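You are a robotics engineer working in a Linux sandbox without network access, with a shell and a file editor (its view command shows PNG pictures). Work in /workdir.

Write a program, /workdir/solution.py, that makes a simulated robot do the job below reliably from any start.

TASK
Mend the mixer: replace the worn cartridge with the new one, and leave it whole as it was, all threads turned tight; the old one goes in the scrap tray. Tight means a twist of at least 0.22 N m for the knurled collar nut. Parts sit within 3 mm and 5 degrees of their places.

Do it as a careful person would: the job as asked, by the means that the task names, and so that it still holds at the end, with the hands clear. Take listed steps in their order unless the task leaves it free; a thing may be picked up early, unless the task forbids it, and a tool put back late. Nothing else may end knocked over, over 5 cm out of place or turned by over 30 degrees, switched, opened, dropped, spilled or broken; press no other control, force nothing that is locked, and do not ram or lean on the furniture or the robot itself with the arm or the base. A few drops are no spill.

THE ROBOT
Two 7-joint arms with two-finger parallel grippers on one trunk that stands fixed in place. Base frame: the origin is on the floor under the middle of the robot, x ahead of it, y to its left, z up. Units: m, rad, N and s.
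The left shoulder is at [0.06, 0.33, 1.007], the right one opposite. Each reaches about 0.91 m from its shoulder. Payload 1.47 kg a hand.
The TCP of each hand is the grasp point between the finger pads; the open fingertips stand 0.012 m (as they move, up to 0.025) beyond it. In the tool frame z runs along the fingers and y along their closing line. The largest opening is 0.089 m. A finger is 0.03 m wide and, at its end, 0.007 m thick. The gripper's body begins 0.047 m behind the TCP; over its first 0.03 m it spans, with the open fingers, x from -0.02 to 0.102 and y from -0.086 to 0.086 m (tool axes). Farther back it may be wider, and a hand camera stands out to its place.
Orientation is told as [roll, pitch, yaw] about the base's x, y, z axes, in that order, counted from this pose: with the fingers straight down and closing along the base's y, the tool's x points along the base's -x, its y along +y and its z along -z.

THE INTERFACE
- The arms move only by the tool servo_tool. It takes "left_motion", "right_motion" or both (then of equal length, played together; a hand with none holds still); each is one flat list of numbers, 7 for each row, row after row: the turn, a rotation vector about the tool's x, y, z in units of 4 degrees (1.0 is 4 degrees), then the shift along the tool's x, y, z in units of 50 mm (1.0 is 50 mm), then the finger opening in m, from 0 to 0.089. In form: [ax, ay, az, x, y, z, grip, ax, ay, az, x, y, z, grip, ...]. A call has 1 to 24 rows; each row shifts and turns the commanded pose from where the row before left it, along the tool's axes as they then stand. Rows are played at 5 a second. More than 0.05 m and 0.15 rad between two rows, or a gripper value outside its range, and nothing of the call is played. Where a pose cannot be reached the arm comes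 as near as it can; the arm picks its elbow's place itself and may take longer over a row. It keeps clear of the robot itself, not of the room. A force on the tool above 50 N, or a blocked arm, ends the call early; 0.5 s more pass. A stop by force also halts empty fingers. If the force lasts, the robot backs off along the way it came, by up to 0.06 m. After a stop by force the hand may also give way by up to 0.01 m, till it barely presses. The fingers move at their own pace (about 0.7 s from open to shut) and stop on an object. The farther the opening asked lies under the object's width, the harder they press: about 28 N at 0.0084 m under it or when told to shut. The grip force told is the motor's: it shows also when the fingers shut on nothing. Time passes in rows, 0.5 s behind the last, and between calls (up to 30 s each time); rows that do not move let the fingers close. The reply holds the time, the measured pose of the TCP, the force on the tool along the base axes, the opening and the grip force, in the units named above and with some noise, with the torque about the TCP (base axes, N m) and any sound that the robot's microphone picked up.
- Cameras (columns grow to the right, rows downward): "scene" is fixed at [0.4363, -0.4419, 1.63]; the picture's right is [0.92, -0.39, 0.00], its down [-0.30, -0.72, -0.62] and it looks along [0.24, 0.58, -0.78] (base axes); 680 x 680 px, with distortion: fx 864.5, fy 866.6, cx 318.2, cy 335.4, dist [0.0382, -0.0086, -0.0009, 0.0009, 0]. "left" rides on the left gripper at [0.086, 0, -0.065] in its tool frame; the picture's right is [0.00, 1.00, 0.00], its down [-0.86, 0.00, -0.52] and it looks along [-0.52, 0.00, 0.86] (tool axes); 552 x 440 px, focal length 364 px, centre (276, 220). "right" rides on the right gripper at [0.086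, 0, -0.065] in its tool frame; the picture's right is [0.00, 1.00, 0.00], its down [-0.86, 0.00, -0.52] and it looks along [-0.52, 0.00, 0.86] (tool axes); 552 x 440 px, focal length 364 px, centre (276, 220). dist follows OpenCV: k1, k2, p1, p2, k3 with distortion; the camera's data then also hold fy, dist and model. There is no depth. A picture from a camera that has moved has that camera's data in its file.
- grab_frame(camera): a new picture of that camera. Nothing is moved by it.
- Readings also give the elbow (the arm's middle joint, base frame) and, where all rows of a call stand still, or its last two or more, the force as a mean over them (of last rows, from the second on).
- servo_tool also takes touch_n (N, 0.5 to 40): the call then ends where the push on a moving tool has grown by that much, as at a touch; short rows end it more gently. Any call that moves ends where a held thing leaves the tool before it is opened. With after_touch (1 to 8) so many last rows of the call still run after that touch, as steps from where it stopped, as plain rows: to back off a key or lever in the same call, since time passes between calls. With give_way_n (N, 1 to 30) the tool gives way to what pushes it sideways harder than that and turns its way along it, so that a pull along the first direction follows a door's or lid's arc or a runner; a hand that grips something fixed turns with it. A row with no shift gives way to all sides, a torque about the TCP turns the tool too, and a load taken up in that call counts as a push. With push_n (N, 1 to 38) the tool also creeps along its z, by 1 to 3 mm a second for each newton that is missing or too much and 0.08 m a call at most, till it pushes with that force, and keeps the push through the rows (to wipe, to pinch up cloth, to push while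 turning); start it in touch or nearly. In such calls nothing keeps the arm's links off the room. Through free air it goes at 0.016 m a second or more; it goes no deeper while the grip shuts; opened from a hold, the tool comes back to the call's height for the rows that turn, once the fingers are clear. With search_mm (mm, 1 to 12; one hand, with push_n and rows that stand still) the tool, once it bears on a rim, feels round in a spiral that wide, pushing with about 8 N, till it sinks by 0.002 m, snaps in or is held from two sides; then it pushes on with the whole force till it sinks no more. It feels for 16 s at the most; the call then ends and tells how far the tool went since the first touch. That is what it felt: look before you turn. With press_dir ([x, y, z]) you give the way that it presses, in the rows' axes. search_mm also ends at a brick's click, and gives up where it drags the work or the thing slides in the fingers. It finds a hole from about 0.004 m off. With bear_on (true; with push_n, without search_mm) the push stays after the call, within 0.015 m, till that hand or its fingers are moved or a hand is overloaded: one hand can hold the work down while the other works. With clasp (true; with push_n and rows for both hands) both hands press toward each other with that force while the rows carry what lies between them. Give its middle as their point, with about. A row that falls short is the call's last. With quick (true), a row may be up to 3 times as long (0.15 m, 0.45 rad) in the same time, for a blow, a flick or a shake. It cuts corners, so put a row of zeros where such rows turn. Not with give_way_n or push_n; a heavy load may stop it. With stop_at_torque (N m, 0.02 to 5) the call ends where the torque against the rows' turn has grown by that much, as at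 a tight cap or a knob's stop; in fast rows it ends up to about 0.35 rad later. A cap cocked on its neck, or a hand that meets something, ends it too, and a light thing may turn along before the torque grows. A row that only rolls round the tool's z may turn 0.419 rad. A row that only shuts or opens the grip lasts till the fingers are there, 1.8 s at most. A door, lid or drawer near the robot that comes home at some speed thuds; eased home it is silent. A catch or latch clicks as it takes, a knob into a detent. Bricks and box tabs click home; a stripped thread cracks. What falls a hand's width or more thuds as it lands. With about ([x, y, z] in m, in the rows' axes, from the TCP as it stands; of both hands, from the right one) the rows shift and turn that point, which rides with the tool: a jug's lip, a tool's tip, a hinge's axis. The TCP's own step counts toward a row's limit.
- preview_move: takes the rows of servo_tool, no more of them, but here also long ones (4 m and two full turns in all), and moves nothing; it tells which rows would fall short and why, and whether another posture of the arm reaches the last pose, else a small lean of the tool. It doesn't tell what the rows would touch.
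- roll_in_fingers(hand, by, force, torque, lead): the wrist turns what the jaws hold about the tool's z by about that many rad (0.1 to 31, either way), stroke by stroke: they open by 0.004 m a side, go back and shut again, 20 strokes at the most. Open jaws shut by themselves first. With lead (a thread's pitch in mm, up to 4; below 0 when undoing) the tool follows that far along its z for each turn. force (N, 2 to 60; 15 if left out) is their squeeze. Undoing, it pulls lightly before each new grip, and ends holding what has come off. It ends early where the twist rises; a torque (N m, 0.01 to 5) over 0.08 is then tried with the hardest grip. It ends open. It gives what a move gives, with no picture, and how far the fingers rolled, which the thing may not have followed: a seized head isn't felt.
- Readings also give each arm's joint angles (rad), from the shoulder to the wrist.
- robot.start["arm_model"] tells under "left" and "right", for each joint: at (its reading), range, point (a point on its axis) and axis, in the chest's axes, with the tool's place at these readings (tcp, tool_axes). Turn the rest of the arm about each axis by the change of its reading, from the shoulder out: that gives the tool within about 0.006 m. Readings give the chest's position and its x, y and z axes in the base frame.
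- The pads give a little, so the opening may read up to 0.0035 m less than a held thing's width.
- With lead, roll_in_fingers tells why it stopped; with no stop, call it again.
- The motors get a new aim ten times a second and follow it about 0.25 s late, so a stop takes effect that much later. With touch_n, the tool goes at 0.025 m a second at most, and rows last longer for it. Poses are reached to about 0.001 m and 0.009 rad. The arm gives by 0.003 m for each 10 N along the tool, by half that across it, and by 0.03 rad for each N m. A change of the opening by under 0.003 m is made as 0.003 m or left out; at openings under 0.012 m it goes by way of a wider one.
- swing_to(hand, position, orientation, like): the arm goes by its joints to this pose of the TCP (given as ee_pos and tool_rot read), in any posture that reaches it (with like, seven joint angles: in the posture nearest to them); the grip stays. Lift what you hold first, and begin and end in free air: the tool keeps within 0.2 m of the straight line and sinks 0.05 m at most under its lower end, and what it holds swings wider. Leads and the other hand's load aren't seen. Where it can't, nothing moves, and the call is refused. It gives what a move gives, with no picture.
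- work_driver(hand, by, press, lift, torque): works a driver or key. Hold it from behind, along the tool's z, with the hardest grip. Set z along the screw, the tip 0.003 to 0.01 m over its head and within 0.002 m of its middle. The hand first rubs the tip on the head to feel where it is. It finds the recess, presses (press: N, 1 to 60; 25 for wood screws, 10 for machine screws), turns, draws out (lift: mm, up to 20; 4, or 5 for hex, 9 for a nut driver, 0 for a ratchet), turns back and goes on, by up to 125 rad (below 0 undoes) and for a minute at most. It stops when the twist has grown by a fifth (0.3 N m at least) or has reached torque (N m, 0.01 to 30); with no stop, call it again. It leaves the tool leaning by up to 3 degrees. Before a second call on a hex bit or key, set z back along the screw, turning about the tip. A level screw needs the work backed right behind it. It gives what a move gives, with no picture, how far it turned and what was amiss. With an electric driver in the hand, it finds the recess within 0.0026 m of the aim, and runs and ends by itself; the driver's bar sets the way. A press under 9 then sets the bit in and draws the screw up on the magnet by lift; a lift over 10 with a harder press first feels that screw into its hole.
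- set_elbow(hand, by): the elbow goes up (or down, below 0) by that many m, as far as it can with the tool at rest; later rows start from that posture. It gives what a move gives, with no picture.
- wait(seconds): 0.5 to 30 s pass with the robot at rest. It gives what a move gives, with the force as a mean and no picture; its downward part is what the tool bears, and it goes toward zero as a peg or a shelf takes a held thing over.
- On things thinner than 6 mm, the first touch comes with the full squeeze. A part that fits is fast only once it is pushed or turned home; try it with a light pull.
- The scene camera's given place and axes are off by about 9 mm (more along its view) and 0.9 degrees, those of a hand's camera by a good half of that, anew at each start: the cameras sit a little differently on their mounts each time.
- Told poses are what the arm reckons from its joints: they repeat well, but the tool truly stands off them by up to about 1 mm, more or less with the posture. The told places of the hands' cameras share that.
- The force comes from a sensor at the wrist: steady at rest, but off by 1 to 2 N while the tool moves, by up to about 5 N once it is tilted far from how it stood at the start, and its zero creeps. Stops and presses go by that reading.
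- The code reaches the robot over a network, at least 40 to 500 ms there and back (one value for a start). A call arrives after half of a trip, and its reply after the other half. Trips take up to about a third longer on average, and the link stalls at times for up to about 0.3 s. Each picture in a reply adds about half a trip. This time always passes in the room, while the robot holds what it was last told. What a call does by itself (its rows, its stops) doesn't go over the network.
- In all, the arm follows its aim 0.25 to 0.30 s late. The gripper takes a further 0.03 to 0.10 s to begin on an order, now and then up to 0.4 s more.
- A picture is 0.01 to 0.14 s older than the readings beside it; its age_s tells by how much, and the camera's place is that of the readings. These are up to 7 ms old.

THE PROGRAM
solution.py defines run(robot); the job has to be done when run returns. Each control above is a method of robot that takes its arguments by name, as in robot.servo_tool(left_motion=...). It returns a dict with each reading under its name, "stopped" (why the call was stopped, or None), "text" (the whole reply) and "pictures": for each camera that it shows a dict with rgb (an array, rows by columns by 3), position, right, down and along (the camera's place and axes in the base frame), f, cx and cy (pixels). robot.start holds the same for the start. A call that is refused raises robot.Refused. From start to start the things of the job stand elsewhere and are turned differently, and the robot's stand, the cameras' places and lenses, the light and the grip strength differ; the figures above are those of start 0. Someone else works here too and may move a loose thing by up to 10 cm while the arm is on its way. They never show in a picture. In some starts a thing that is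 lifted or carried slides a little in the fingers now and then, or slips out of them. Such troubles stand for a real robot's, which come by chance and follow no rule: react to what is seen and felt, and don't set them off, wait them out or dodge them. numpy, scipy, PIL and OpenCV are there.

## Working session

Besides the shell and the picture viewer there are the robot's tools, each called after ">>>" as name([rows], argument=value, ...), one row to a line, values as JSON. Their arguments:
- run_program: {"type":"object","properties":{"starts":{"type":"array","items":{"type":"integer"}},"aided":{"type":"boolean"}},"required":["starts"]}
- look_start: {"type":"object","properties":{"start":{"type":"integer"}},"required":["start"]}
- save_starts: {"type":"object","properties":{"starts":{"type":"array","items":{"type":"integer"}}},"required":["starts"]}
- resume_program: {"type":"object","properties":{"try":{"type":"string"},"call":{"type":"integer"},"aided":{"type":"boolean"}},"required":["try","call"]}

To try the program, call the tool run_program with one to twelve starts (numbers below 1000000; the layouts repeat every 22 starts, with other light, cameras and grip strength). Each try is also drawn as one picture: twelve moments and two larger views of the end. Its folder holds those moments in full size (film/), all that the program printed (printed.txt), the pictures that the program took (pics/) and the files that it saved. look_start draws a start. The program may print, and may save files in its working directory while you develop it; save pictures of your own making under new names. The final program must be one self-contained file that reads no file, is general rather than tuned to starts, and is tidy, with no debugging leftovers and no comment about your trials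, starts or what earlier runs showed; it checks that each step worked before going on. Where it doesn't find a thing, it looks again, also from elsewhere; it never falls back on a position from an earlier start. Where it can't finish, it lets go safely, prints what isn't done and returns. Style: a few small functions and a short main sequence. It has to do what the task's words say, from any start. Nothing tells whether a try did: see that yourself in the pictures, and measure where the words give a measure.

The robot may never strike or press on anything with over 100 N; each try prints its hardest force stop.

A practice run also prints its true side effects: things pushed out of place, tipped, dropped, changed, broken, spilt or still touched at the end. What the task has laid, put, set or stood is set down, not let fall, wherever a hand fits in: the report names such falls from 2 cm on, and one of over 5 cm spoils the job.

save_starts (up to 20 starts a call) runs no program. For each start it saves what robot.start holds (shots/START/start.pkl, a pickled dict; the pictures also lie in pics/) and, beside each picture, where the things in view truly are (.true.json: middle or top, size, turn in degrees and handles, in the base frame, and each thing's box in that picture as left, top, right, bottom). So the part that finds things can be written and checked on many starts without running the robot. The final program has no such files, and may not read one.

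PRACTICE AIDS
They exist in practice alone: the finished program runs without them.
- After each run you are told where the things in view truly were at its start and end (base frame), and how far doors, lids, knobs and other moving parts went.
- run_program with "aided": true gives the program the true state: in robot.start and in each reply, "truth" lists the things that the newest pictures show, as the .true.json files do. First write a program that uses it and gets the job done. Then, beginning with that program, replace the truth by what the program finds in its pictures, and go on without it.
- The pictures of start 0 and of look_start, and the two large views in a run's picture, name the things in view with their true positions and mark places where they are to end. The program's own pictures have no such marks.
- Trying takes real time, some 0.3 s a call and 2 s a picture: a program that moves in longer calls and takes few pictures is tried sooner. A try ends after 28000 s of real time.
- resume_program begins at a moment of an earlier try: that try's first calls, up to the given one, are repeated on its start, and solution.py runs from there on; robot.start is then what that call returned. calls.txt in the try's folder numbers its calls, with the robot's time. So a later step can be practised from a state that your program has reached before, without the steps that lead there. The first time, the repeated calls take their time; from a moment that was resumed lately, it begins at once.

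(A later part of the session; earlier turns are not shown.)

View /tmp/ov0.png

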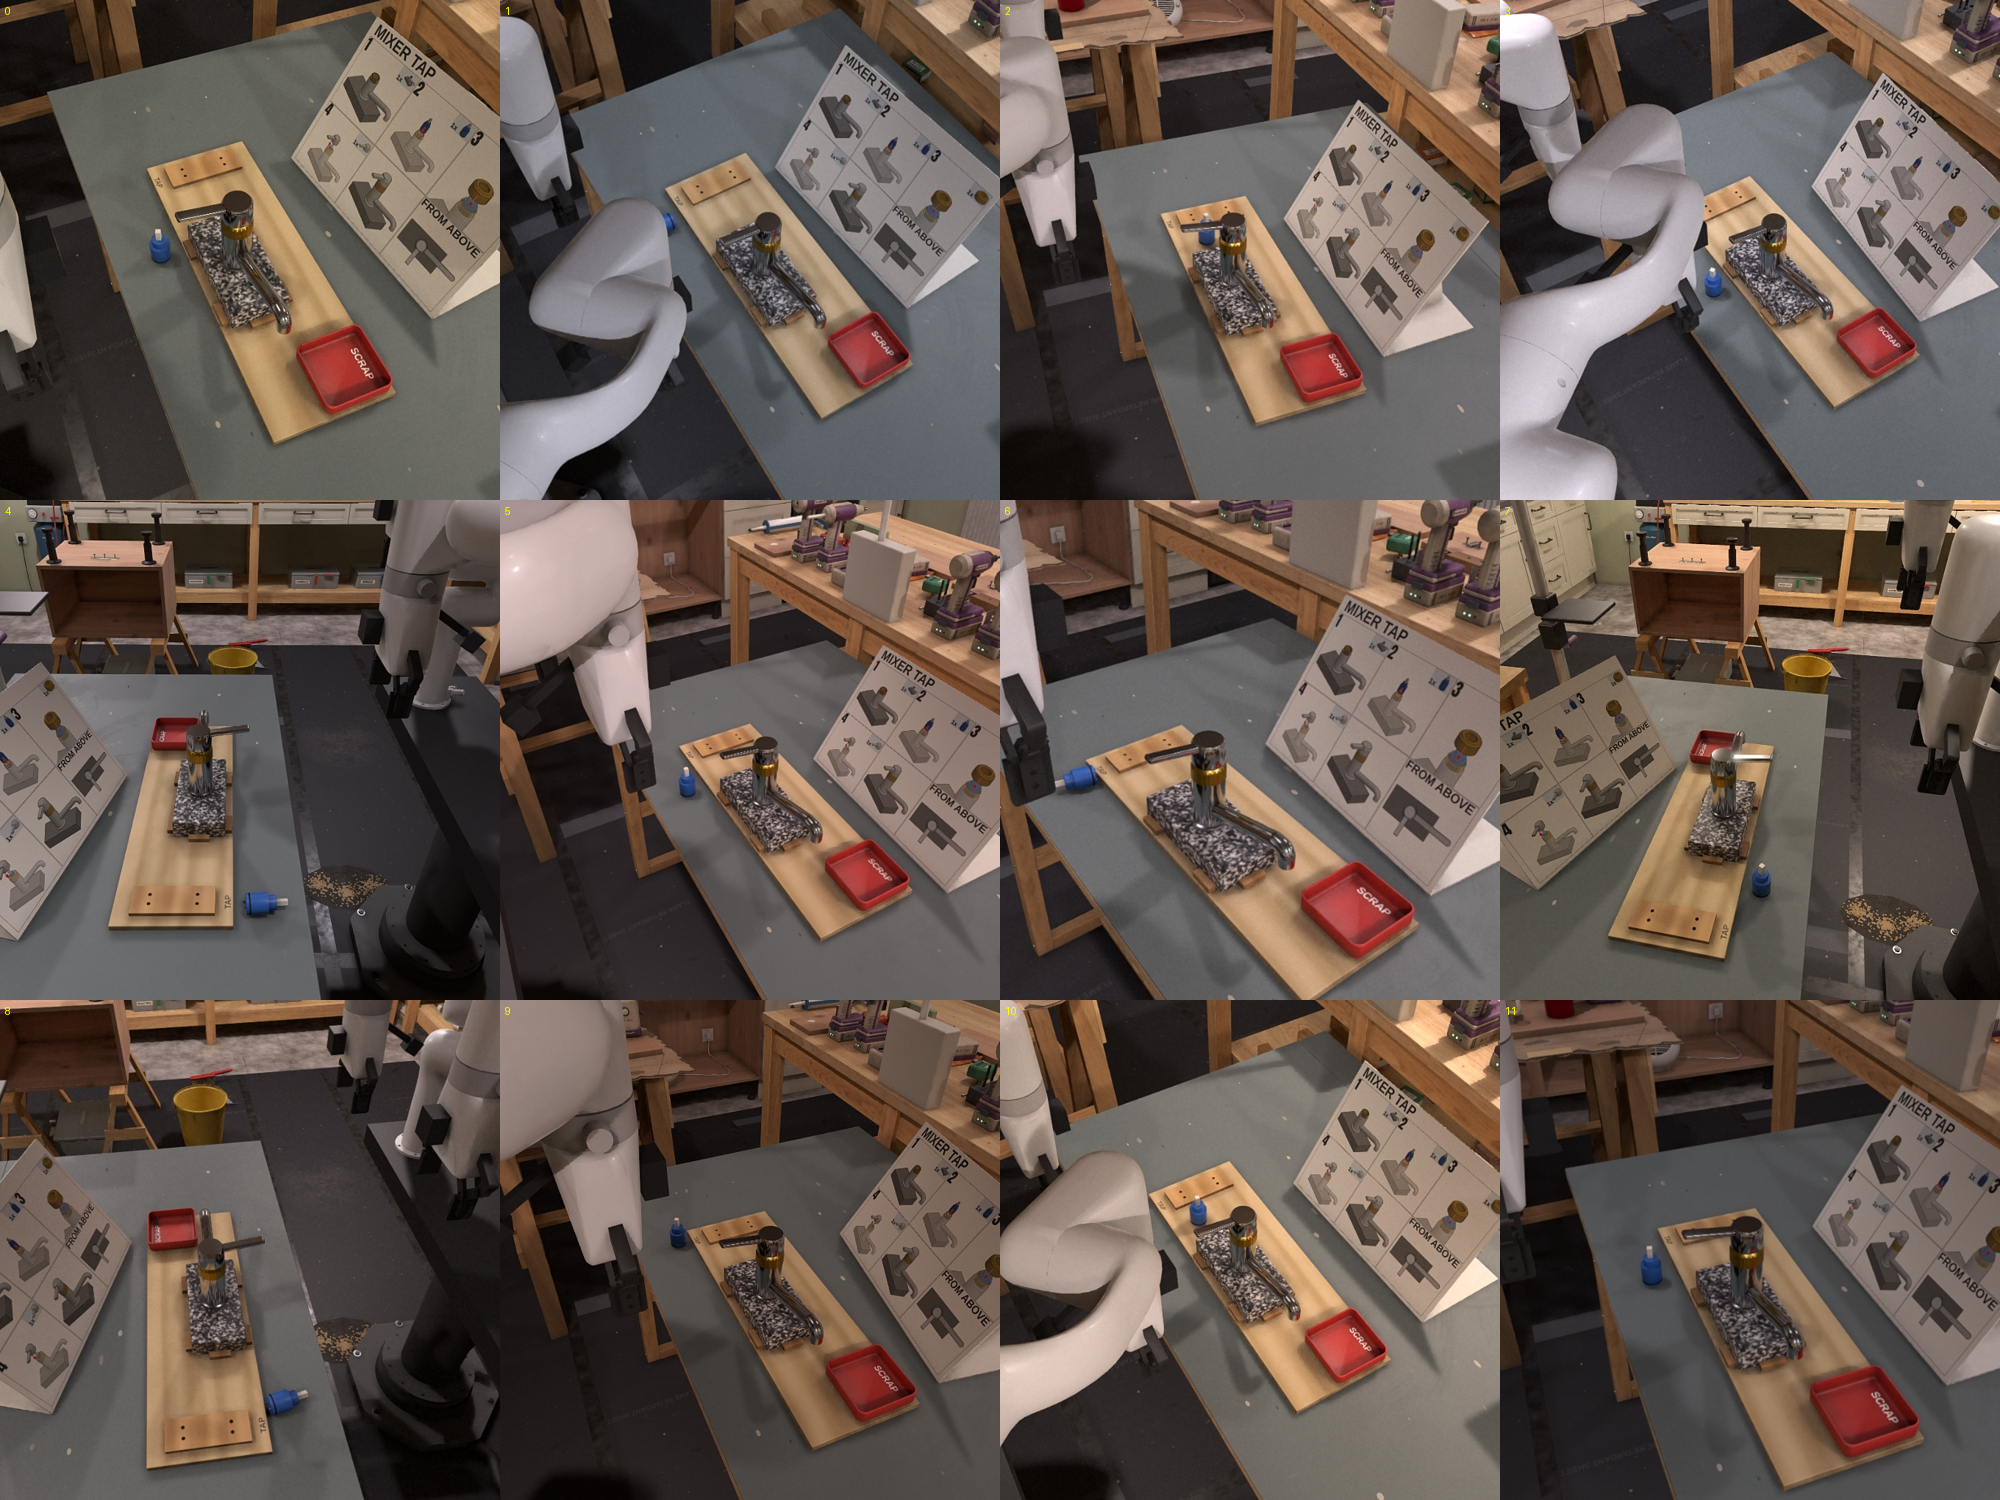

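View /tmp/ov1.png

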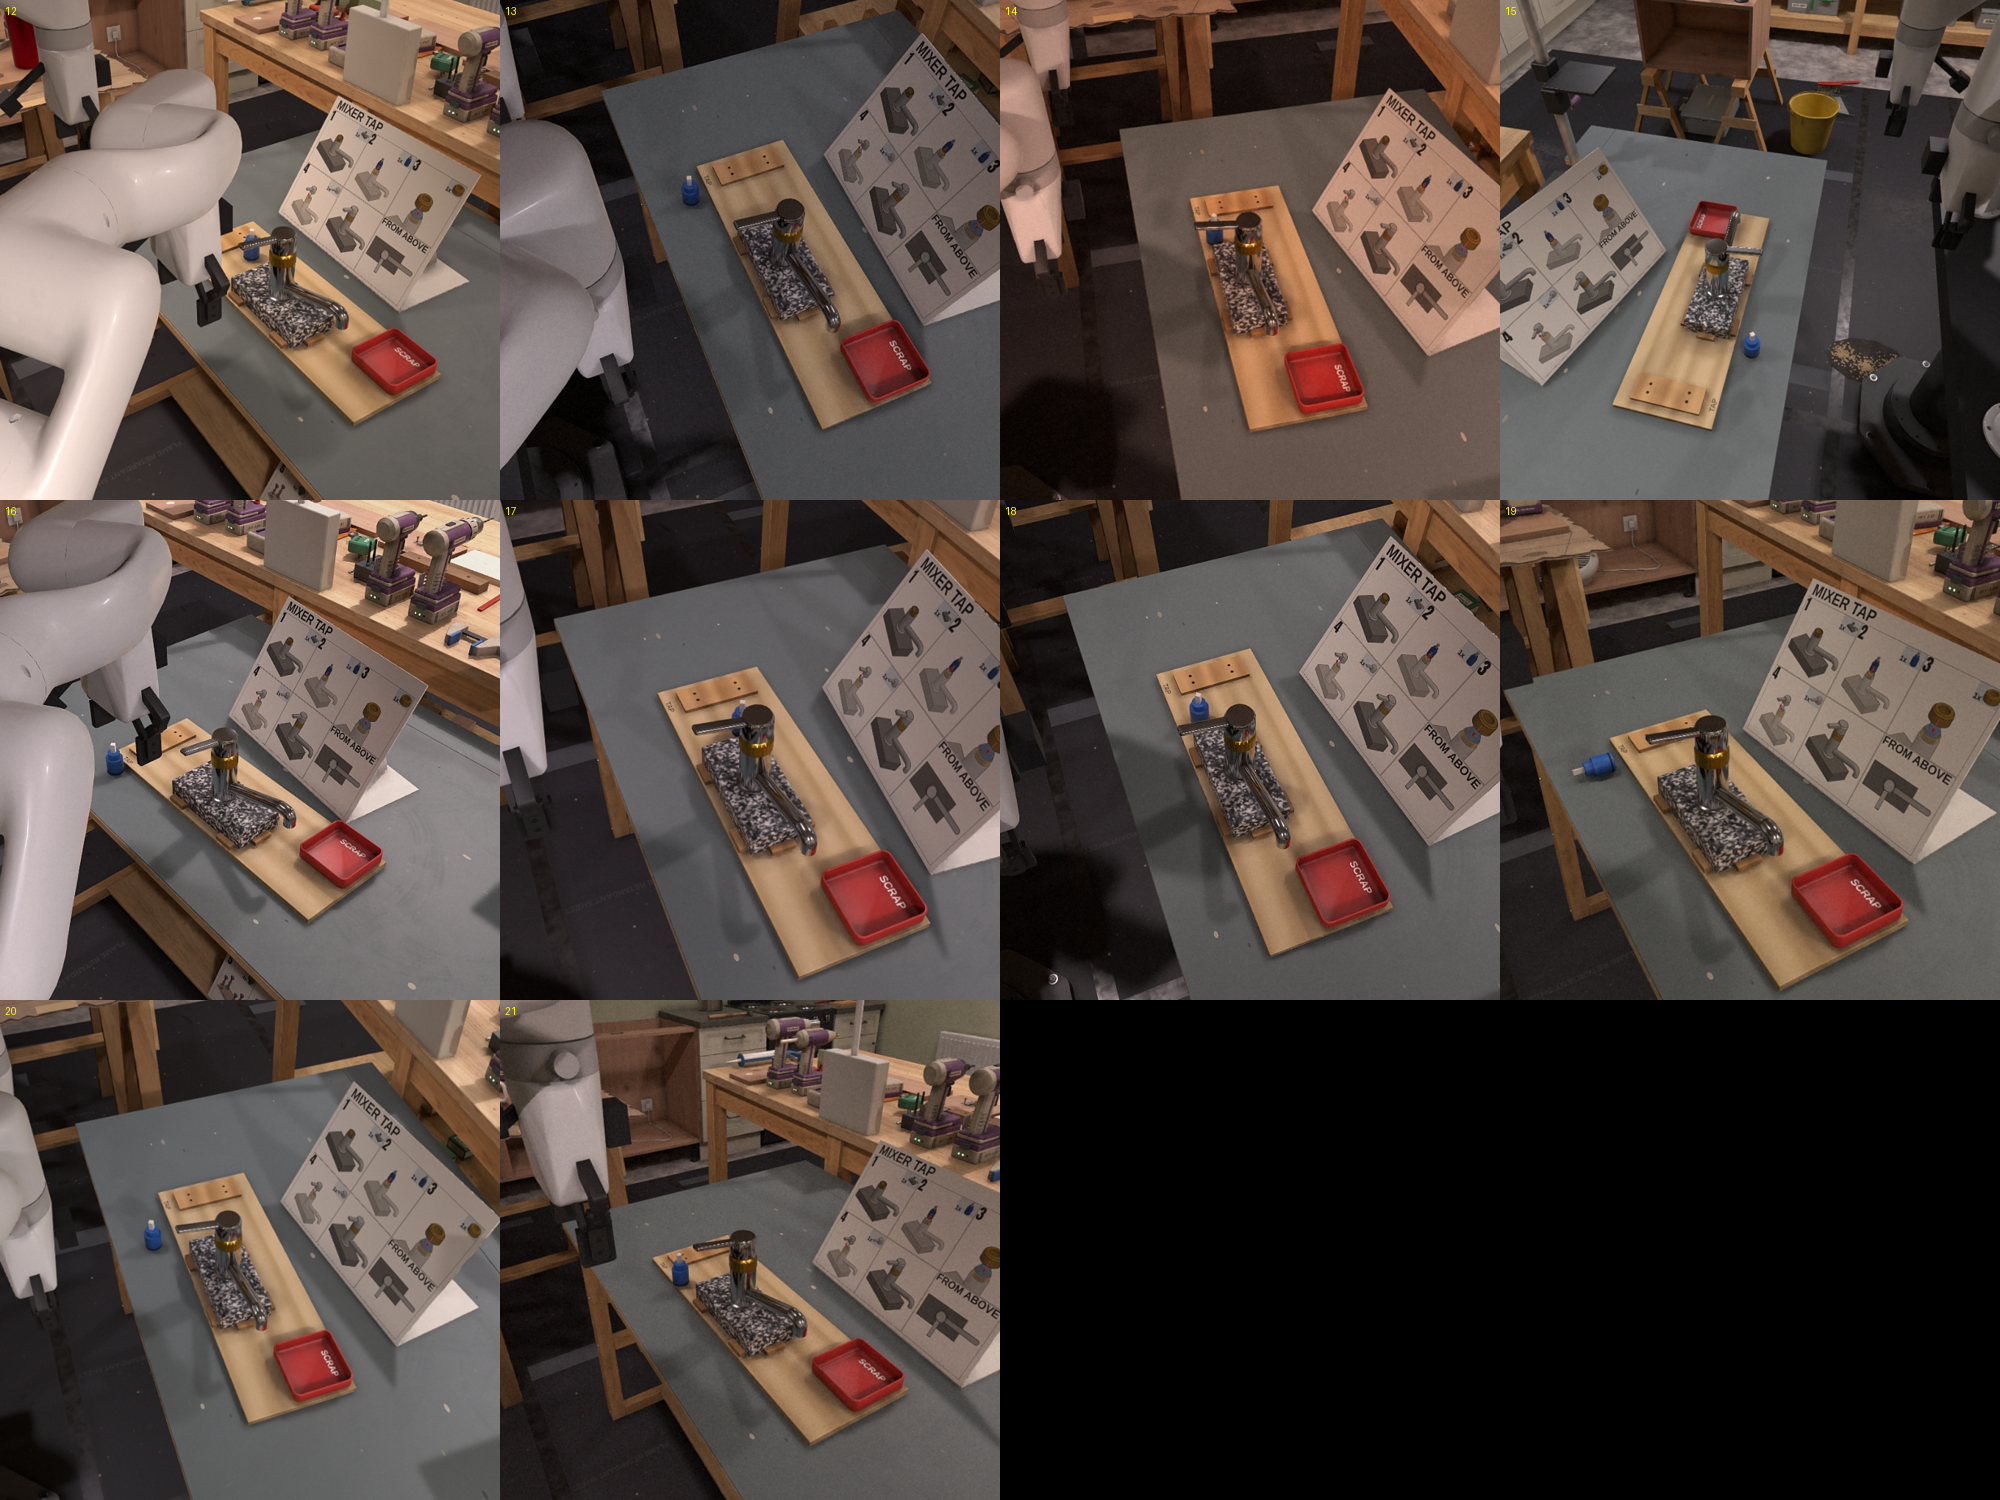

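```bash
mkdir -p /workdir/dev && cd /workdir && cat > dev/lib.py <<'E'
import numpy as np, cv2, pickle, time
from scipy.spatial.transform import Rotation as Rot

DOWN = np.diag([-1.0, 1.0, -1.0])
OPEN = 0.089

def tool_axes(roll=0.0, pitch=0.0, yaw=0.0):
    return Rot.from_euler('xyz', [roll, pitch, yaw]).as_matrix() @ DOWN

class Arm:
    def __init__(s, robot, side):
        s.robot, s.side = robot, side
        s.take(robot.start)
        s.grip = OPEN if s.gap > 0.085 else (0.0 if robot.start[side+'_finger_force']>5 else s.gap)
    def take(s, r):
        k = s.side + '_'
        s.reply = r
        s.pos = np.array(r[k + 'ee_pos'], float)
        s.R = tool_axes(*r[k + 'tool_rot'])
        s.gap = r[k + 'finger_gap']
        s.force = np.array(r[k + 'ft_force'], float)
        s.torque = np.array(r[k + 'ft_torque'], float)
        s.joints = np.array(r[k + 'joint angles'], float)
        return r
    def rows_to(s, pos, R, step=0.04, turn=0.13, p0=None, R0=None):
        p0 = s.pos if p0 is None else p0
        R0 = s.R if R0 is None else R0
        w = Rot.from_matrix(R0.T @ R).as_rotvec()
        d = np.asarray(pos, float) - p0
        n = int(max(1, np.ceil(np.linalg.norm(d) / step), np.ceil(np.linalg.norm(w) / turn)))
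        rows = []
        for i in range(n):
            Ri = R0 @ Rot.from_rotvec(w * i / n).as_matrix()
            rows.append([*(w / n / np.radians(4)), *(Ri.T @ d / n / 0.05), s.grip])
        return rows
    def play(s, rows, **kw):
        for i in range(0, len(rows), 24):
            r = s.take(s.robot.servo_tool(**{s.side + '_motion': [float(v) for row in rows[i:i + 24] for v in row]}, **kw))
            if r['stopped']:
                break
        return r
    def move(s, pos, R=None, step=0.04, turn=0.13, **kw):
        return s.play(s.rows_to(pos, s.R if R is None else R, step, turn), **kw)
    def jaws(s, g, n=1):
        s.grip = g
        return s.play([[0]*6+[g]]*n)
    def look(s):
        return s.robot.grab_frame(camera=s.side)['pictures'][s.side]
    def say(s, tag=''):
        r=s.reply
        print(tag, 't', r['t'], 'p', s.pos, 'rot', r[s.side+'_tool_rot'], 'gap', s.gap, 'gf', r[s.side+'_finger_force'], 'F', s.force, 'T', s.torque, 'stop', r['stopped'], 'q', s.joints)

def aim_camera(target, dist, R):
    cam = np.array([0.086, 0, -0.065]); along = np.array([-0.517, 0, 0.856])
    return np.asarray(target) - R @ (cam + along * dist)
E
cat > dev/e1.py <<'E'
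def run(robot):
    L = Arm(robot, 'left')
    T = {t['name']: t for t in robot.start['truth']}
    print(robot.start['truth'])
    nut = np.array(T['knurled collar nut']['centre']); c = np.array(T['new cartridge']['centre'])
    r = L.move([0.5, 0.25, 1.08], tool_axes()); print(r['text']); print(r.keys(), r['pictures'].keys())
    out = []
    for tgt, dist, rpy in [(nut+[0,0,0.04], 0.2, (0,0,0)), (nut+[0,0,0.04], 0.2, (0,0.54,0)), (nut+[0,0,0.02], 0.2, (0,-0.6,-0.8)), (c, 0.3, (0,0,0)), (c, 0.17, (0,0,0))]:
        R = tool_axes(*rpy)
        p = aim_camera(tgt, dist, R)
        print('want', p, rpy)
        r = L.move(p, R); L.say()
        r = robot.grab_frame(camera='left')
        print(r['text'])
        print({k: v for k, v in r['pictures']['left'].items() if k != 'rgb'})
        if np.allclose(tgt,nut+[0,0,0.02]): L.move(L.pos+[0,0,0.1])
E
cat dev/lib.py dev/e1.py > solution.py
```

```text
(no output)
```

>>> run_program(starts=[4], aided=true)

```text
start 4: the program ran to its end; ended at 13 s after 12 calls; force stops 0; side effects: none; picture: runs/003_start4/film.png
truly, at the start (base frame, m): new cartridge middle [0.561, 0.371, 0.757], turned 94.0 degrees; knurled collar nut middle [0.68, 0.12, 0.884], turned -90.0 degrees; tap lever middle [0.644, 0.12, 0.921], turned -90.0 degrees; scrap tray inside top [0.755, -0.112, 0.756], turned -90.0 degrees; mixer tap middle [0.68, 0.076, 0.819], turned -90.0 degrees
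truly, at the end (base frame, m): new cartridge middle [0.561, 0.371, 0.757], turned 94.0 degrees; knurled collar nut middle [0.68, 0.12, 0.884], turned -90.0 degrees; tap lever middle [0.644, 0.12, 0.921], turned -90.0 degrees; scrap tray inside top [0.755, -0.112, 0.756], turned -90.0 degrees; mixer tap middle [0.68, 0.076, 0.819], turned -90.0 degrees; tap kit board middle [0.715, 0.12, 0.751], turned -90.0 degrees
_force', 'right_joint angles', 'right_elbow', "left joints allow a turn about the tool's z of", 'chest position', 'chest axes', 'truth', 'pictures']) dict_keys([])
want [0.6626 0.12   1.0302] (0, 0, 0)
 t 3.3 p [0.6622 0.1187 1.0294] rot [-0.002, 0.0, 0.0] gap 0.0888 gf 0.2 F [ 0.  -0.1 -0.2] T [ 0.    0.   -0.01] stop None q [ 3.005 -0.824 -2.136  0.935 -0.67   1.658 -2.525]
taken
{'position': array([0.5767, 0.1198, 1.0948]), 'right': array([ 0.0012,  1.    , -0.0024]), 'down': array([8.543e-01, 2.000e-04, 5.198e-01]), 'along': array([ 0.5198, -0.0026, -0.8543]), 'f': 364.5, 'cx': 276.0, 'cy': 220.0, 'age_s': 0.031}
want [0.71967711 0.12       1.02403463] (0, 0.54, 0)
 t 4.7 p [0.6679 0.1213 1.0292] rot [-0.004, 0.045, 0.002] gap 0.0888 gf 0.1 F [ 0.  -0.4 -0.2] T [0.05 0.01 0.  ] stop None q [ 3.053 -1.082 -1.642  0.691 -1.162  1.932 -2.482]
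taken
{'position': array([0.585 , 0.1206, 1.0976]), 'right': array([ 7.0e-04,  1.0e+00, -4.3e-03]), 'down': array([0.8782, 0.0015, 0.4783]), 'along': array([ 0.4783, -0.0042, -0.8782]), 'f': 364.5, 'cx': 276.0, 'cy': 220.0, 'age_s': 0.038}
want [0.62821667 0.17331812 0.98182586] (0, -0.6, -0.8)
 t 7.4 p [0.6275 0.1724 0.9823] rot [0.0, -0.6, -0.797] gap 0.0888 gf 0.0 F [ 0.1  0.  -0.3] T [-0.02  0.03 -0.02] stop None q [ 2.08  -1.422 -1.306  1.983 -1.426  1.159 -2.964]
taken
{'position': array([0.5531, 0.2497, 0.987 ]), 'right': array([ 7.168e-01,  6.973e-01, -3.000e-04]), 'down': array([ 0.2892, -0.2969,  0.9101]), 'along': array([ 0.6344, -0.6524, -0.4145]), 'f': 364.5, 'cx': 276.0, 'cy': 220.0, 'age_s': 0.045}
want [0.4919 0.371  0.9488] (0, 0, 0)
 t 11.2 p [0.493  0.3718 0.948 ] rot [0.003, 0.0, -0.007] gap 0.0888 gf 0.0 F [-0.2  0.  -0.1] T [-0.02 -0.02 -0.01] stop None q [ 1.676 -1.216 -1.225  2.1   -1.093  1.674 -2.428]
taken
{'position': array([0.4076, 0.3729, 1.0129]), 'right': array([0.0074, 1.    , 0.0023]), 'down': array([ 0.8565, -0.0075,  0.5161]), 'along': array([ 0.5161, -0.0018, -0.8565]), 'f': 364.5, 'cx': 276.0, 'cy': 220.0, 'age_s': 0.05}
want [0.55911 0.371   0.83752] (0, 0, 0)
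 t 12.9 p [0.5596 0.3709 0.8381] rot [0.0, -0.002, 0.003] gap 0.0888 gf 0.0 F [0.  0.4 0. ] T [-0.05  0.    0.  ] stop None q [ 1.862 -1.302 -1.525  1.984 -1.307  1.503 -2.435]
taken
{'position': array([0.4738, 0.3708, 0.9023]), 'right': array([-1.8e-03,  1.0e+00, -9.0e-04]), 'down': array([0.8552, 0.002 , 0.5184]), 'along': array([ 5.184e-01,  2.000e-04, -8.552e-01]), 'f': 364.5, 'cx': 276.0, 'cy': 220.0, 'age_s': 0.031}
```

```bash
cd /workdir; ls -R runs/003_start4; cat runs/003_start4/printed.txt | head -40; cat runs/003_start4/calls.txt | cut -c1-200; cat > dev/mont.py <<'E'
import sys,glob
from PIL import Image, ImageDraw
out=sys.argv[1]; sc=float(sys.argv[2]); cols=int(sys.argv[3]); fs=sys.argv[4:]
ims=[Image.open(f).convert('RGB') for f in fs]
w=int(max(i.width for i in ims)*sc); h=int(max(i.height for i in ims)*sc)
W=Image.new('RGB',(cols*w,((len(ims)+cols-1)//cols)*h))
for k,(i,f) in enumerate(zip(ims,fs)):
    j=i.resize((int(i.width*sc),int(i.height*sc)),Image.LANCZOS); ImageDraw.Draw(j).text((3,3),f[-40:],fill=(255,255,0))
    W.paste(j,((k%cols)*w,(k//cols)*h))
W.save(out)
E
python3 dev/mont.py /tmp/m.png 1.6 2 $(ls runs/003_start4/pics/*left.png | tail -5)
```

```text
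runs/003_start4:
calls.txt
film
film.png
pics
printed.txt
solution.py

runs/003_start4/film:
00_0s.png
01_0s.png
02_7s.png
03_7s.png
04_7s.png
05_7s.png
06_13s.png
07_13s.png
08_13s.png
09_13s.png
10_13s.png
11_13s.png

runs/003_start4/pics:
000_left.json
000_left.png
000_right.json
000_right.png
000_scene.json
000_scene.png
003_left.json
003_left.png
005_left.json
005_left.png
008_left.json
008_left.png
011_left.json
011_left.png
014_left.json
014_left.png
[{'name': 'new cartridge', 'centre': [0.561, 0.371, 0.757], 'size': [0.035, 0.035, 0.074], 'yaw': 94.0, 'tilt': 90, 'foot_top_z': [0.734, 0.781]}, {'name': 'knurled collar nut', 'centre': [0.68, 0.12, 0.884], 'size': [0.051, 0.051, 0.024], 'yaw': -90.0, 'tilt': 0, 'foot_top_z': [0.872, 0.896]}, {'name': 'tap lever', 'centre': [0.644, 0.12, 0.921], 'size': [0.048, 0.12, 0.044], 'yaw': -90.0, 'tilt': 0, 'foot_top_z': [0.899, 0.943]}, {'name': 'scrap tray inside', 'top': [0.755, -0.112, 0.756], 'size': [0.1, 0.1], 'yaw': -90.0}, {'name': 'mixer tap', 'centre': [0.68, 0.076, 0.819], 'size': [0.287, 0.1, 0.134], 'yaw': -90.0, 'tilt': 0, 'foot_top_z': [0.752, 0.886]}]
t: 1.2
left_ee_pos: [0.5001, 0.2502, 1.0806]
left_tool_rot: [0.002, 0.003, 0.0]
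left_ft_force: [-0.1, -0.2, -0.1]
left_ft_torque: [0.0, -0.03, -0.01]
left_finger_gap: 0.0888
left_finger_force: 0.0
left_joint angles: [1.52, -0.316, -1.152, 1.82, -0.29, 1.463, -2.719]
left_elbow: [0.104, 0.403, 1.292]
right_ee_pos: [0.3174, -0.0386, 1.1816]
right_tool_rot: [0.0, -0.002, 0.002]
right_ft_force: [-0.1, 0.0, -0.1]
right_ft_torque: [-0.01, -0.01, 0.01]
right_finger_gap: 0.0888
right_finger_force: 0.0
right_joint angles: [1.485, -0.272, -0.506, 1.66, -0.133, 1.719, -2.168]
right_elbow: [0.082, -0.3669, 1.3019]
left joints allow a turn about the tool's z of: [0.873, -5.934]
chest position: [0.0002, -0.0, 1.007]
chest axes: [[1.0, 0.0, 0.0], [0.0, 1.0, 0.0], [0.0, 0.0, 1.0]]
dict_keys(['stopped', 'text', 't', 'left_ee_pos', 'left_tool_rot', 'left_ft_force', 'left_ft_torque', 'left_finger_gap', 'left_finger_force', 'left_joint angles', 'left_elbow', 'right_ee_pos', 'right_tool_rot', 'right_ft_force', 'right_ft_torque', 'right_finger_gap', 'right_finger_force', 'right_joint angles', 'right_elbow', "left joints allow a turn about the tool's z of", 'chest position', 'chest axes', 'truth', 'pictures']) dict_keys([])
want [0.6626 0.12   1.0302] (0, 0, 0)
 t 3.3 p [0.6622 0.1187 1.0294] rot [-0.002, 0.0, 0.0] gap 0.0888 gf 0.2 F [ 0.  -0.1 -0.2] T [ 0.    0.   -0.01] stop None q [ 3.005 -0.824 -2.136  0.935 -0.67   1.658 -2.525]
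taken
{'position': array([0.5767, 0.1198, 1.0948]), 'right': array([ 0.0012,  1.    , -0.0024]), 'down': array([8.543e-01, 2.000e-04, 5.198e-01]), 'along': array([ 0.5198, -0.0026, -0.8543]), 'f': 364.5, 'cx': 276.0, 'cy': 220.0, 'age_s': 0.031}
want [0.71967711 0.12       1.02403463] (0, 0.54, 0)
 t 4.7 p [0.6679 0.1213 1.0292] rot [-0.004, 0.045, 0.002] gap 0.0888 gf 0.1 F [ 0.  -0.4 -0.2] T [0.05 0.01 0.  ] stop None q [ 3.053 -1.082 -1.642  0.691 -1.162  1.932 -2.482]
taken
{'position': array([0.585 , 0.1206, 1.0976]), 'right': array([ 7.0e-04,  1.0e+00, -4.3e-03]), 'down': array([0.8782, 0.0015, 0.4783]), 'along': array([ 0.4783, -0.0042, -0.8782]), 'f': 364.5, 'cx': 276.0, 'cy': 220.0, 'age_s': 0.038}
want [0.62821667 0.17331812 0.98182586] (0, -0.6, -0.8)
 t 7.4 p [0.6275 0.1724 0.9823] rot [0.0, -0.6, -0.797] gap 0.0888 gf 0.0 F [ 0.1  0.  -0.3] T [-0.02  0.03 -0.02] stop None q [ 2.08  -1.422 -1.306  1.983 -1.426  1.159 -2.964]
taken
{'position': array([0.5531, 0.2497, 0.987 ]), 'right': array([ 7.168e-01,  6.973e-01, -3.000e-04]), 'down': array([ 0.2892, -0.2969,  0.9101]), 'along': array([ 0.6344, -0.6524, -0.4145]), 'f': 364.5, 'cx': 276.0, 'cy': 220.0, 'age_s': 0.045}
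want [0.4919 0.371  0.9488] (0, 0, 0)
 t 11.2 p [0.493  0.3718 0.948 ] rot [0.003, 0.0, -0.007] gap 0.0888 gf 0.0 F [-0.2  0.  -0.1] T [-0.02 -0.02 -0.01] stop None q [ 1.676 -1.216 -1.225  2.1   -1.093  1.674 -2.428]
taken
{'position': array([0.4076, 0.3729, 1.0129]), 'right': array([0.0074, 1.    , 0.0023]), 'down': array([ 0.8565, -0.0075,  0.5161]), 'along': array([ 0.5161, -0.0018, -0.8565]), 'f': 364.5, 'cx': 276.0, 'cy': 220.0, 'age_s': 0.05}
want [0.55911 0.371   0.83752] (0, 0, 0)
 t 12.9 p [0.5596 0.3709 0.8381] rot [0.0, -0.002, 0.003] gap 0.0888 gf 0.0 F [0.  0.4 0. ] T [-0.05  0.    0.  ] stop None q [ 1.862 -1.302 -1.525  1.984 -1.307  1.503 -2.435]
1 1.2 s servo_tool
2 3.3 s servo_tool
3 3.5 s grab_frame
4 4.7 s servo_tool
5 4.9 s grab_frame
6 7.4 s servo_tool
7 7.5 s grab_frame
8 8.9 s servo_tool
9 11.2 s servo_tool
10 11.3 s grab_frame
11 12.9 s servo_tool
12 13.1 s grab_frame
```

View /tmp/m.png

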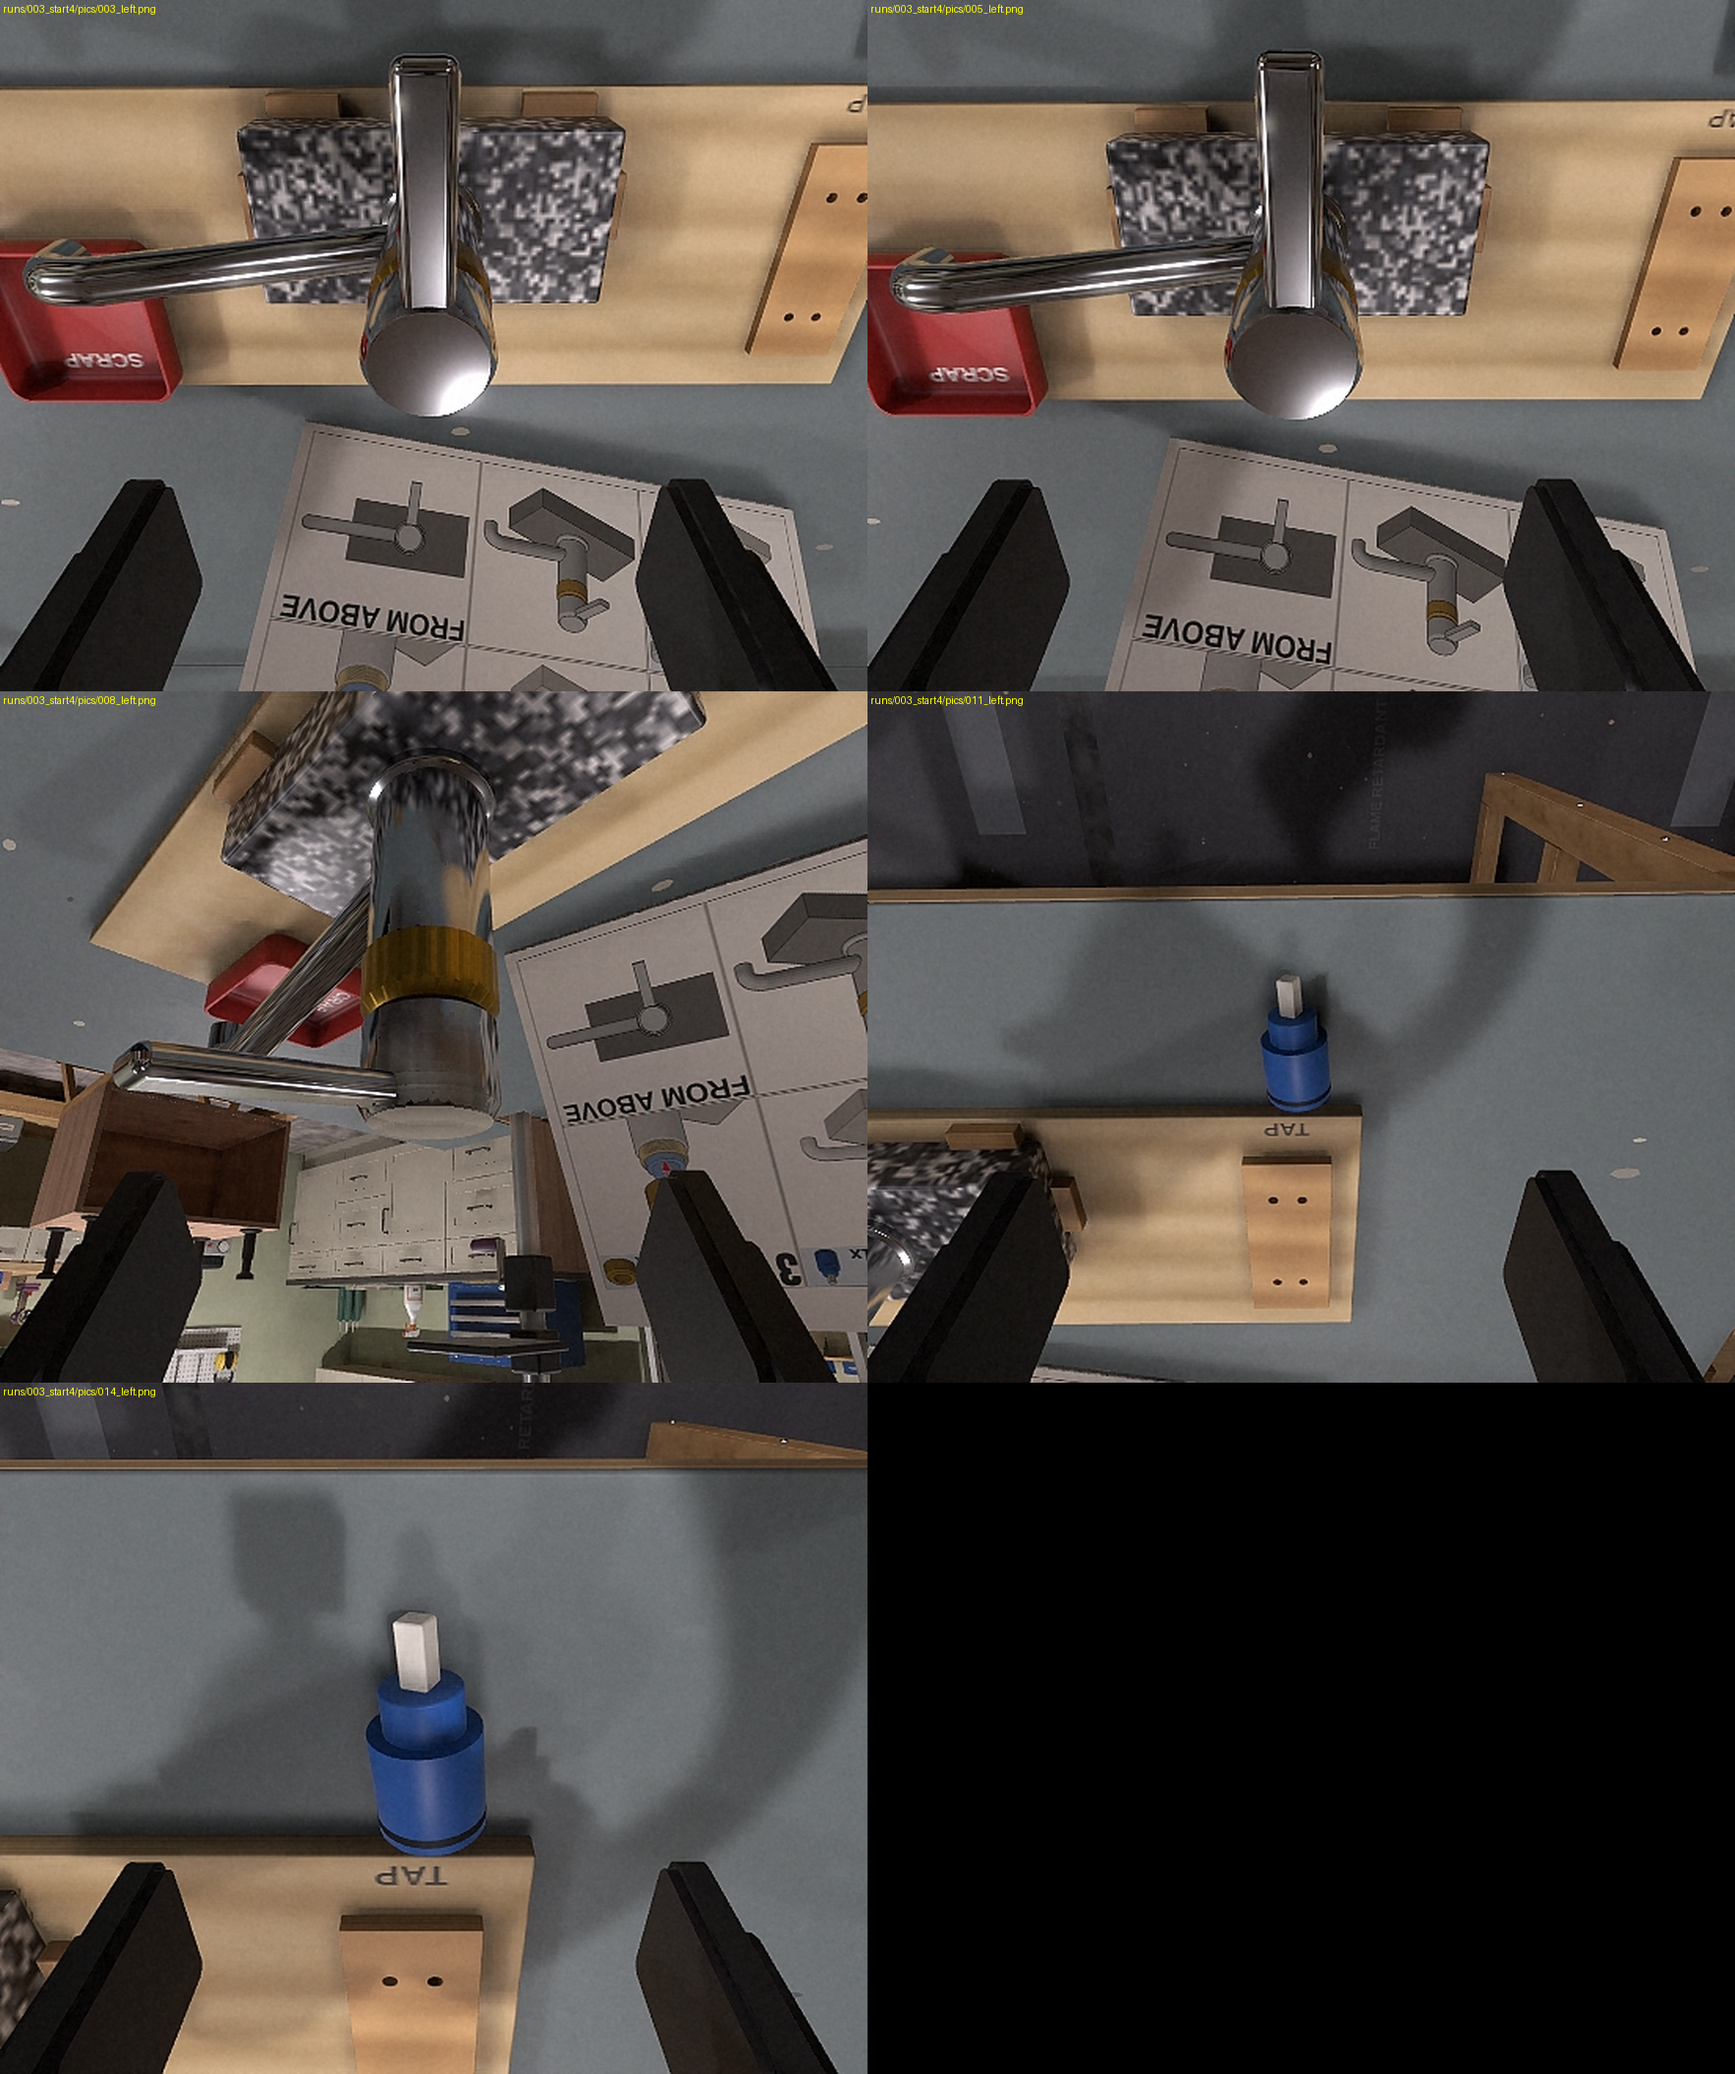

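```bash
cd /workdir && cat > dev/e2.py <<'E'
def truth(robot, cam='left'):
    r = robot.grab_frame(camera=cam)
    for t in r['truth']: print('   ', {k:v for k,v in t.items() if k!='box'})
    return {t['name']: t for t in r['truth']}
def run(robot):
    L = Arm(robot, 'left')
    T = {t['name']: t for t in robot.start['truth']}
    ax = np.array(T['knurled collar nut']['centre'])
    def at(z, dx=0, dy=0): return np.array([ax[0]+dx, ax[1]+dy, z])
    L.move([0.5, 0.25, 1.08], tool_axes())
    L.move(at(1.0), tool_axes()); L.say(); L.move(at(1.0), tool_axes()); L.say()
    L.grip=0.07
    L.move(at(0.922), tool_axes(), step=0.02); L.say();L.move(at(0.922), tool_axes()); L.say(); truth(robot)
    L.jaws(0.0); L.say('shut'); truth(robot)
    for i in range(12):
        L.play([[0,0,0,0,0,-0.002/0.05,0],[0]*7,[0]*7]); L.say('pull')
    L.move(at(0.99), tool_axes(), step=0.01); L.say(); truth(robot)
    truth(robot,'scene')
    L.move(at(0.99,-0.1,0.1), tool_axes()); L.say()
    L.move(at(0.80,-0.1,0.15), tool_axes()); L.say()
    L.move(at(0.755,-0.1,0.15), tool_axes(), step=0.004, touch_n=3); L.say()
    L.jaws(0.07); L.say()
    L.move(at(0.99,-0.1,0.15), tool_axes()); L.say(); truth(robot)
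    L.move(at(0.96), tool_axes()); L.say(); truth(robot)
    R=tool_axes(0,-0.6,-0.4); L.move(aim_camera(at(0.9),0.17,R),R); L.say(); truth(robot)
    L.move(at(0.96), tool_axes()); L.say()
    L.move(at(0.886), tool_axes(), step=0.02); L.move(at(0.886), tool_axes()); L.say(); truth(robot)
    r = L.take(robot.roll_in_fingers(hand='left', by=-6.28, force=30, lead=-1.5)); print(r['text']); L.say(); truth(robot)
E
cat dev/lib.py dev/e2.py > solution.py
```

```text
(no output)
```

>>> run_program(starts=[0], aided=true)

```text
start 0: the program ran to its end; ended at 98 s after 39 calls; force stops 0; side effects: none; picture: runs/004_start0/film.png
truly, at the start (base frame, m): new cartridge middle [0.575, 0.206, 0.777], turned -23.0 degrees; knurled collar nut middle [0.68, 0.12, 0.884], turned -90.0 degrees; tap lever middle [0.644, 0.12, 0.921], turned -90.0 degrees; scrap tray inside top [0.755, -0.112, 0.756], turned -90.0 degrees
truly, at the end (base frame, m): new cartridge middle [0.572, 0.198, 0.776], turned -26.0 degrees; knurled collar nut middle [0.68, 0.12, 0.885], turned -86.0 degrees; tap lever middle [0.543, 0.271, 0.762], turned -90.0 degrees; worn cartridge middle [0.68, 0.12, 0.889], turned -90.0 degrees; scrap tray inside top [0.755, -0.112, 0.756], turned -90.0 degrees; mixer tap middle [0.68, 0.076, 0.819], turned -90.0 degrees; tap kit board middle [0.715, 0.12, 0.751], turned -90.0 degrees; scrap tray middle [0.755, -0.112, 0.766], turned -90.0 degrees; tap leaflet middle [1.009, 0.139, 0.873], turned -83.0 degrees
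 0.766], 'size': [0.11, 0.11, 0.028], 'yaw': -90.0, 'tilt': 0, 'foot_top_z': [0.752, 0.78]}
    {'name': 'tap leaflet', 'centre': [1.009, 0.139, 0.873], 'size': [0.42, 0.193, 0.265], 'yaw': -83.0, 'tilt': 0, 'foot_top_z': [0.74, 1.005]}
t: 97.2
left_ee_pos: [0.6799, 0.1198, 0.8871]
left_tool_rot: [0.023, 0.004, 0.01]
left_ft_force: [-0.3, 0.0, 0.1]
left_mean force: [-0.43, 0.2, 0.0]
left_ft_torque: [0.02, -0.04, 0.0]
left_finger_gap: 0.0757
left_finger_force: 0.1
left_joint angles: [-0.01, 0.803, 0.557, 1.206, -0.431, 1.257, -2.587]
left_elbow: [0.3021, 0.305, 1.178]
right_ee_pos: [0.3694, -0.1307, 1.1559]
right_tool_rot: [0.0, 0.0, 0.0]
right_ft_force: [-0.1, 0.2, 0.1]
right_mean force: [-0.09, 0.2, 0.15]
right_ft_torque: [-0.02, 0.0, -0.01]
right_finger_gap: 0.0888
right_finger_force: 0.0
right_joint angles: [1.016, -0.353, -0.337, 1.826, -0.115, 1.649, -2.452]
right_elbow: [0.0459, -0.3861, 1.299]
chest position: [0.0001, 0.0001, 1.0069]
chest axes: [[1.0, 0.0, 0.0], [0.0, 1.0, 0.0], [0.0, 0.0, 1.0]]
fingers rolled: -6.283
strokes: 4
 t 97.2 p [0.6799 0.1198 0.8871] rot [0.023, 0.004, 0.01] gap 0.0757 gf 0.1 F [-0.3  0.   0.1] T [ 0.02 -0.04  0.  ] stop None q [-0.01   0.803  0.557  1.206 -0.431  1.257 -2.587]
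    {'name': 'new cartridge', 'centre': [0.572, 0.198, 0.776], 'size': [0.035, 0.035, 0.074], 'yaw': -26.0, 'tilt': 15, 'foot_top_z': [0.736, 0.816]}
    {'name': 'knurled collar nut', 'centre': [0.68, 0.12, 0.885], 'size': [0.051, 0.051, 0.024], 'yaw': -86.0, 'tilt': 0, 'foot_top_z': [0.873, 0.897]}
    {'name': 'tap lever', 'centre': [0.543, 0.271, 0.762], 'size': [0.048, 0.12, 0.044], 'yaw': -90.0, 'tilt': 0, 'foot_top_z': [0.74, 0.784]}
    {'name': 'worn cartridge', 'centre': [0.68, 0.12, 0.889], 'size': [0.035, 0.035, 0.074], 'yaw': -90.0, 'tilt': 0, 'foot_top_z': [0.852, 0.926]}
    {'name': 'scrap tray inside', 'top': [0.755, -0.112, 0.756], 'size': [0.1, 0.1], 'yaw': -90.0}
    {'name': 'mixer tap', 'centre': [0.68, 0.076, 0.819], 'size': [0.287, 0.1, 0.134], 'yaw': -90.0, 'tilt': 0, 'foot_top_z': [0.752, 0.886]}
    {'name': 'tap kit board', 'centre': [0.715, 0.12, 0.751], 'size': [0.58, 0.2, 0.022], 'yaw': -90.0, 'tilt': 0, 'foot_top_z': [0.74, 0.762]}
    {'name': 'scrap tray', 'centre': [0.755, -0.112, 0.766], 'size': [0.11, 0.11, 0.028], 'yaw': -90.0, 'tilt': 0, 'foot_top_z': [0.752, 0.78]}
    {'name': 'tap leaflet', 'centre': [1.009, 0.139, 0.873], 'size': [0.42, 0.193, 0.265], 'yaw': -83.0, 'tilt': 0, 'foot_top_z': [0.74, 1.005]}
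```

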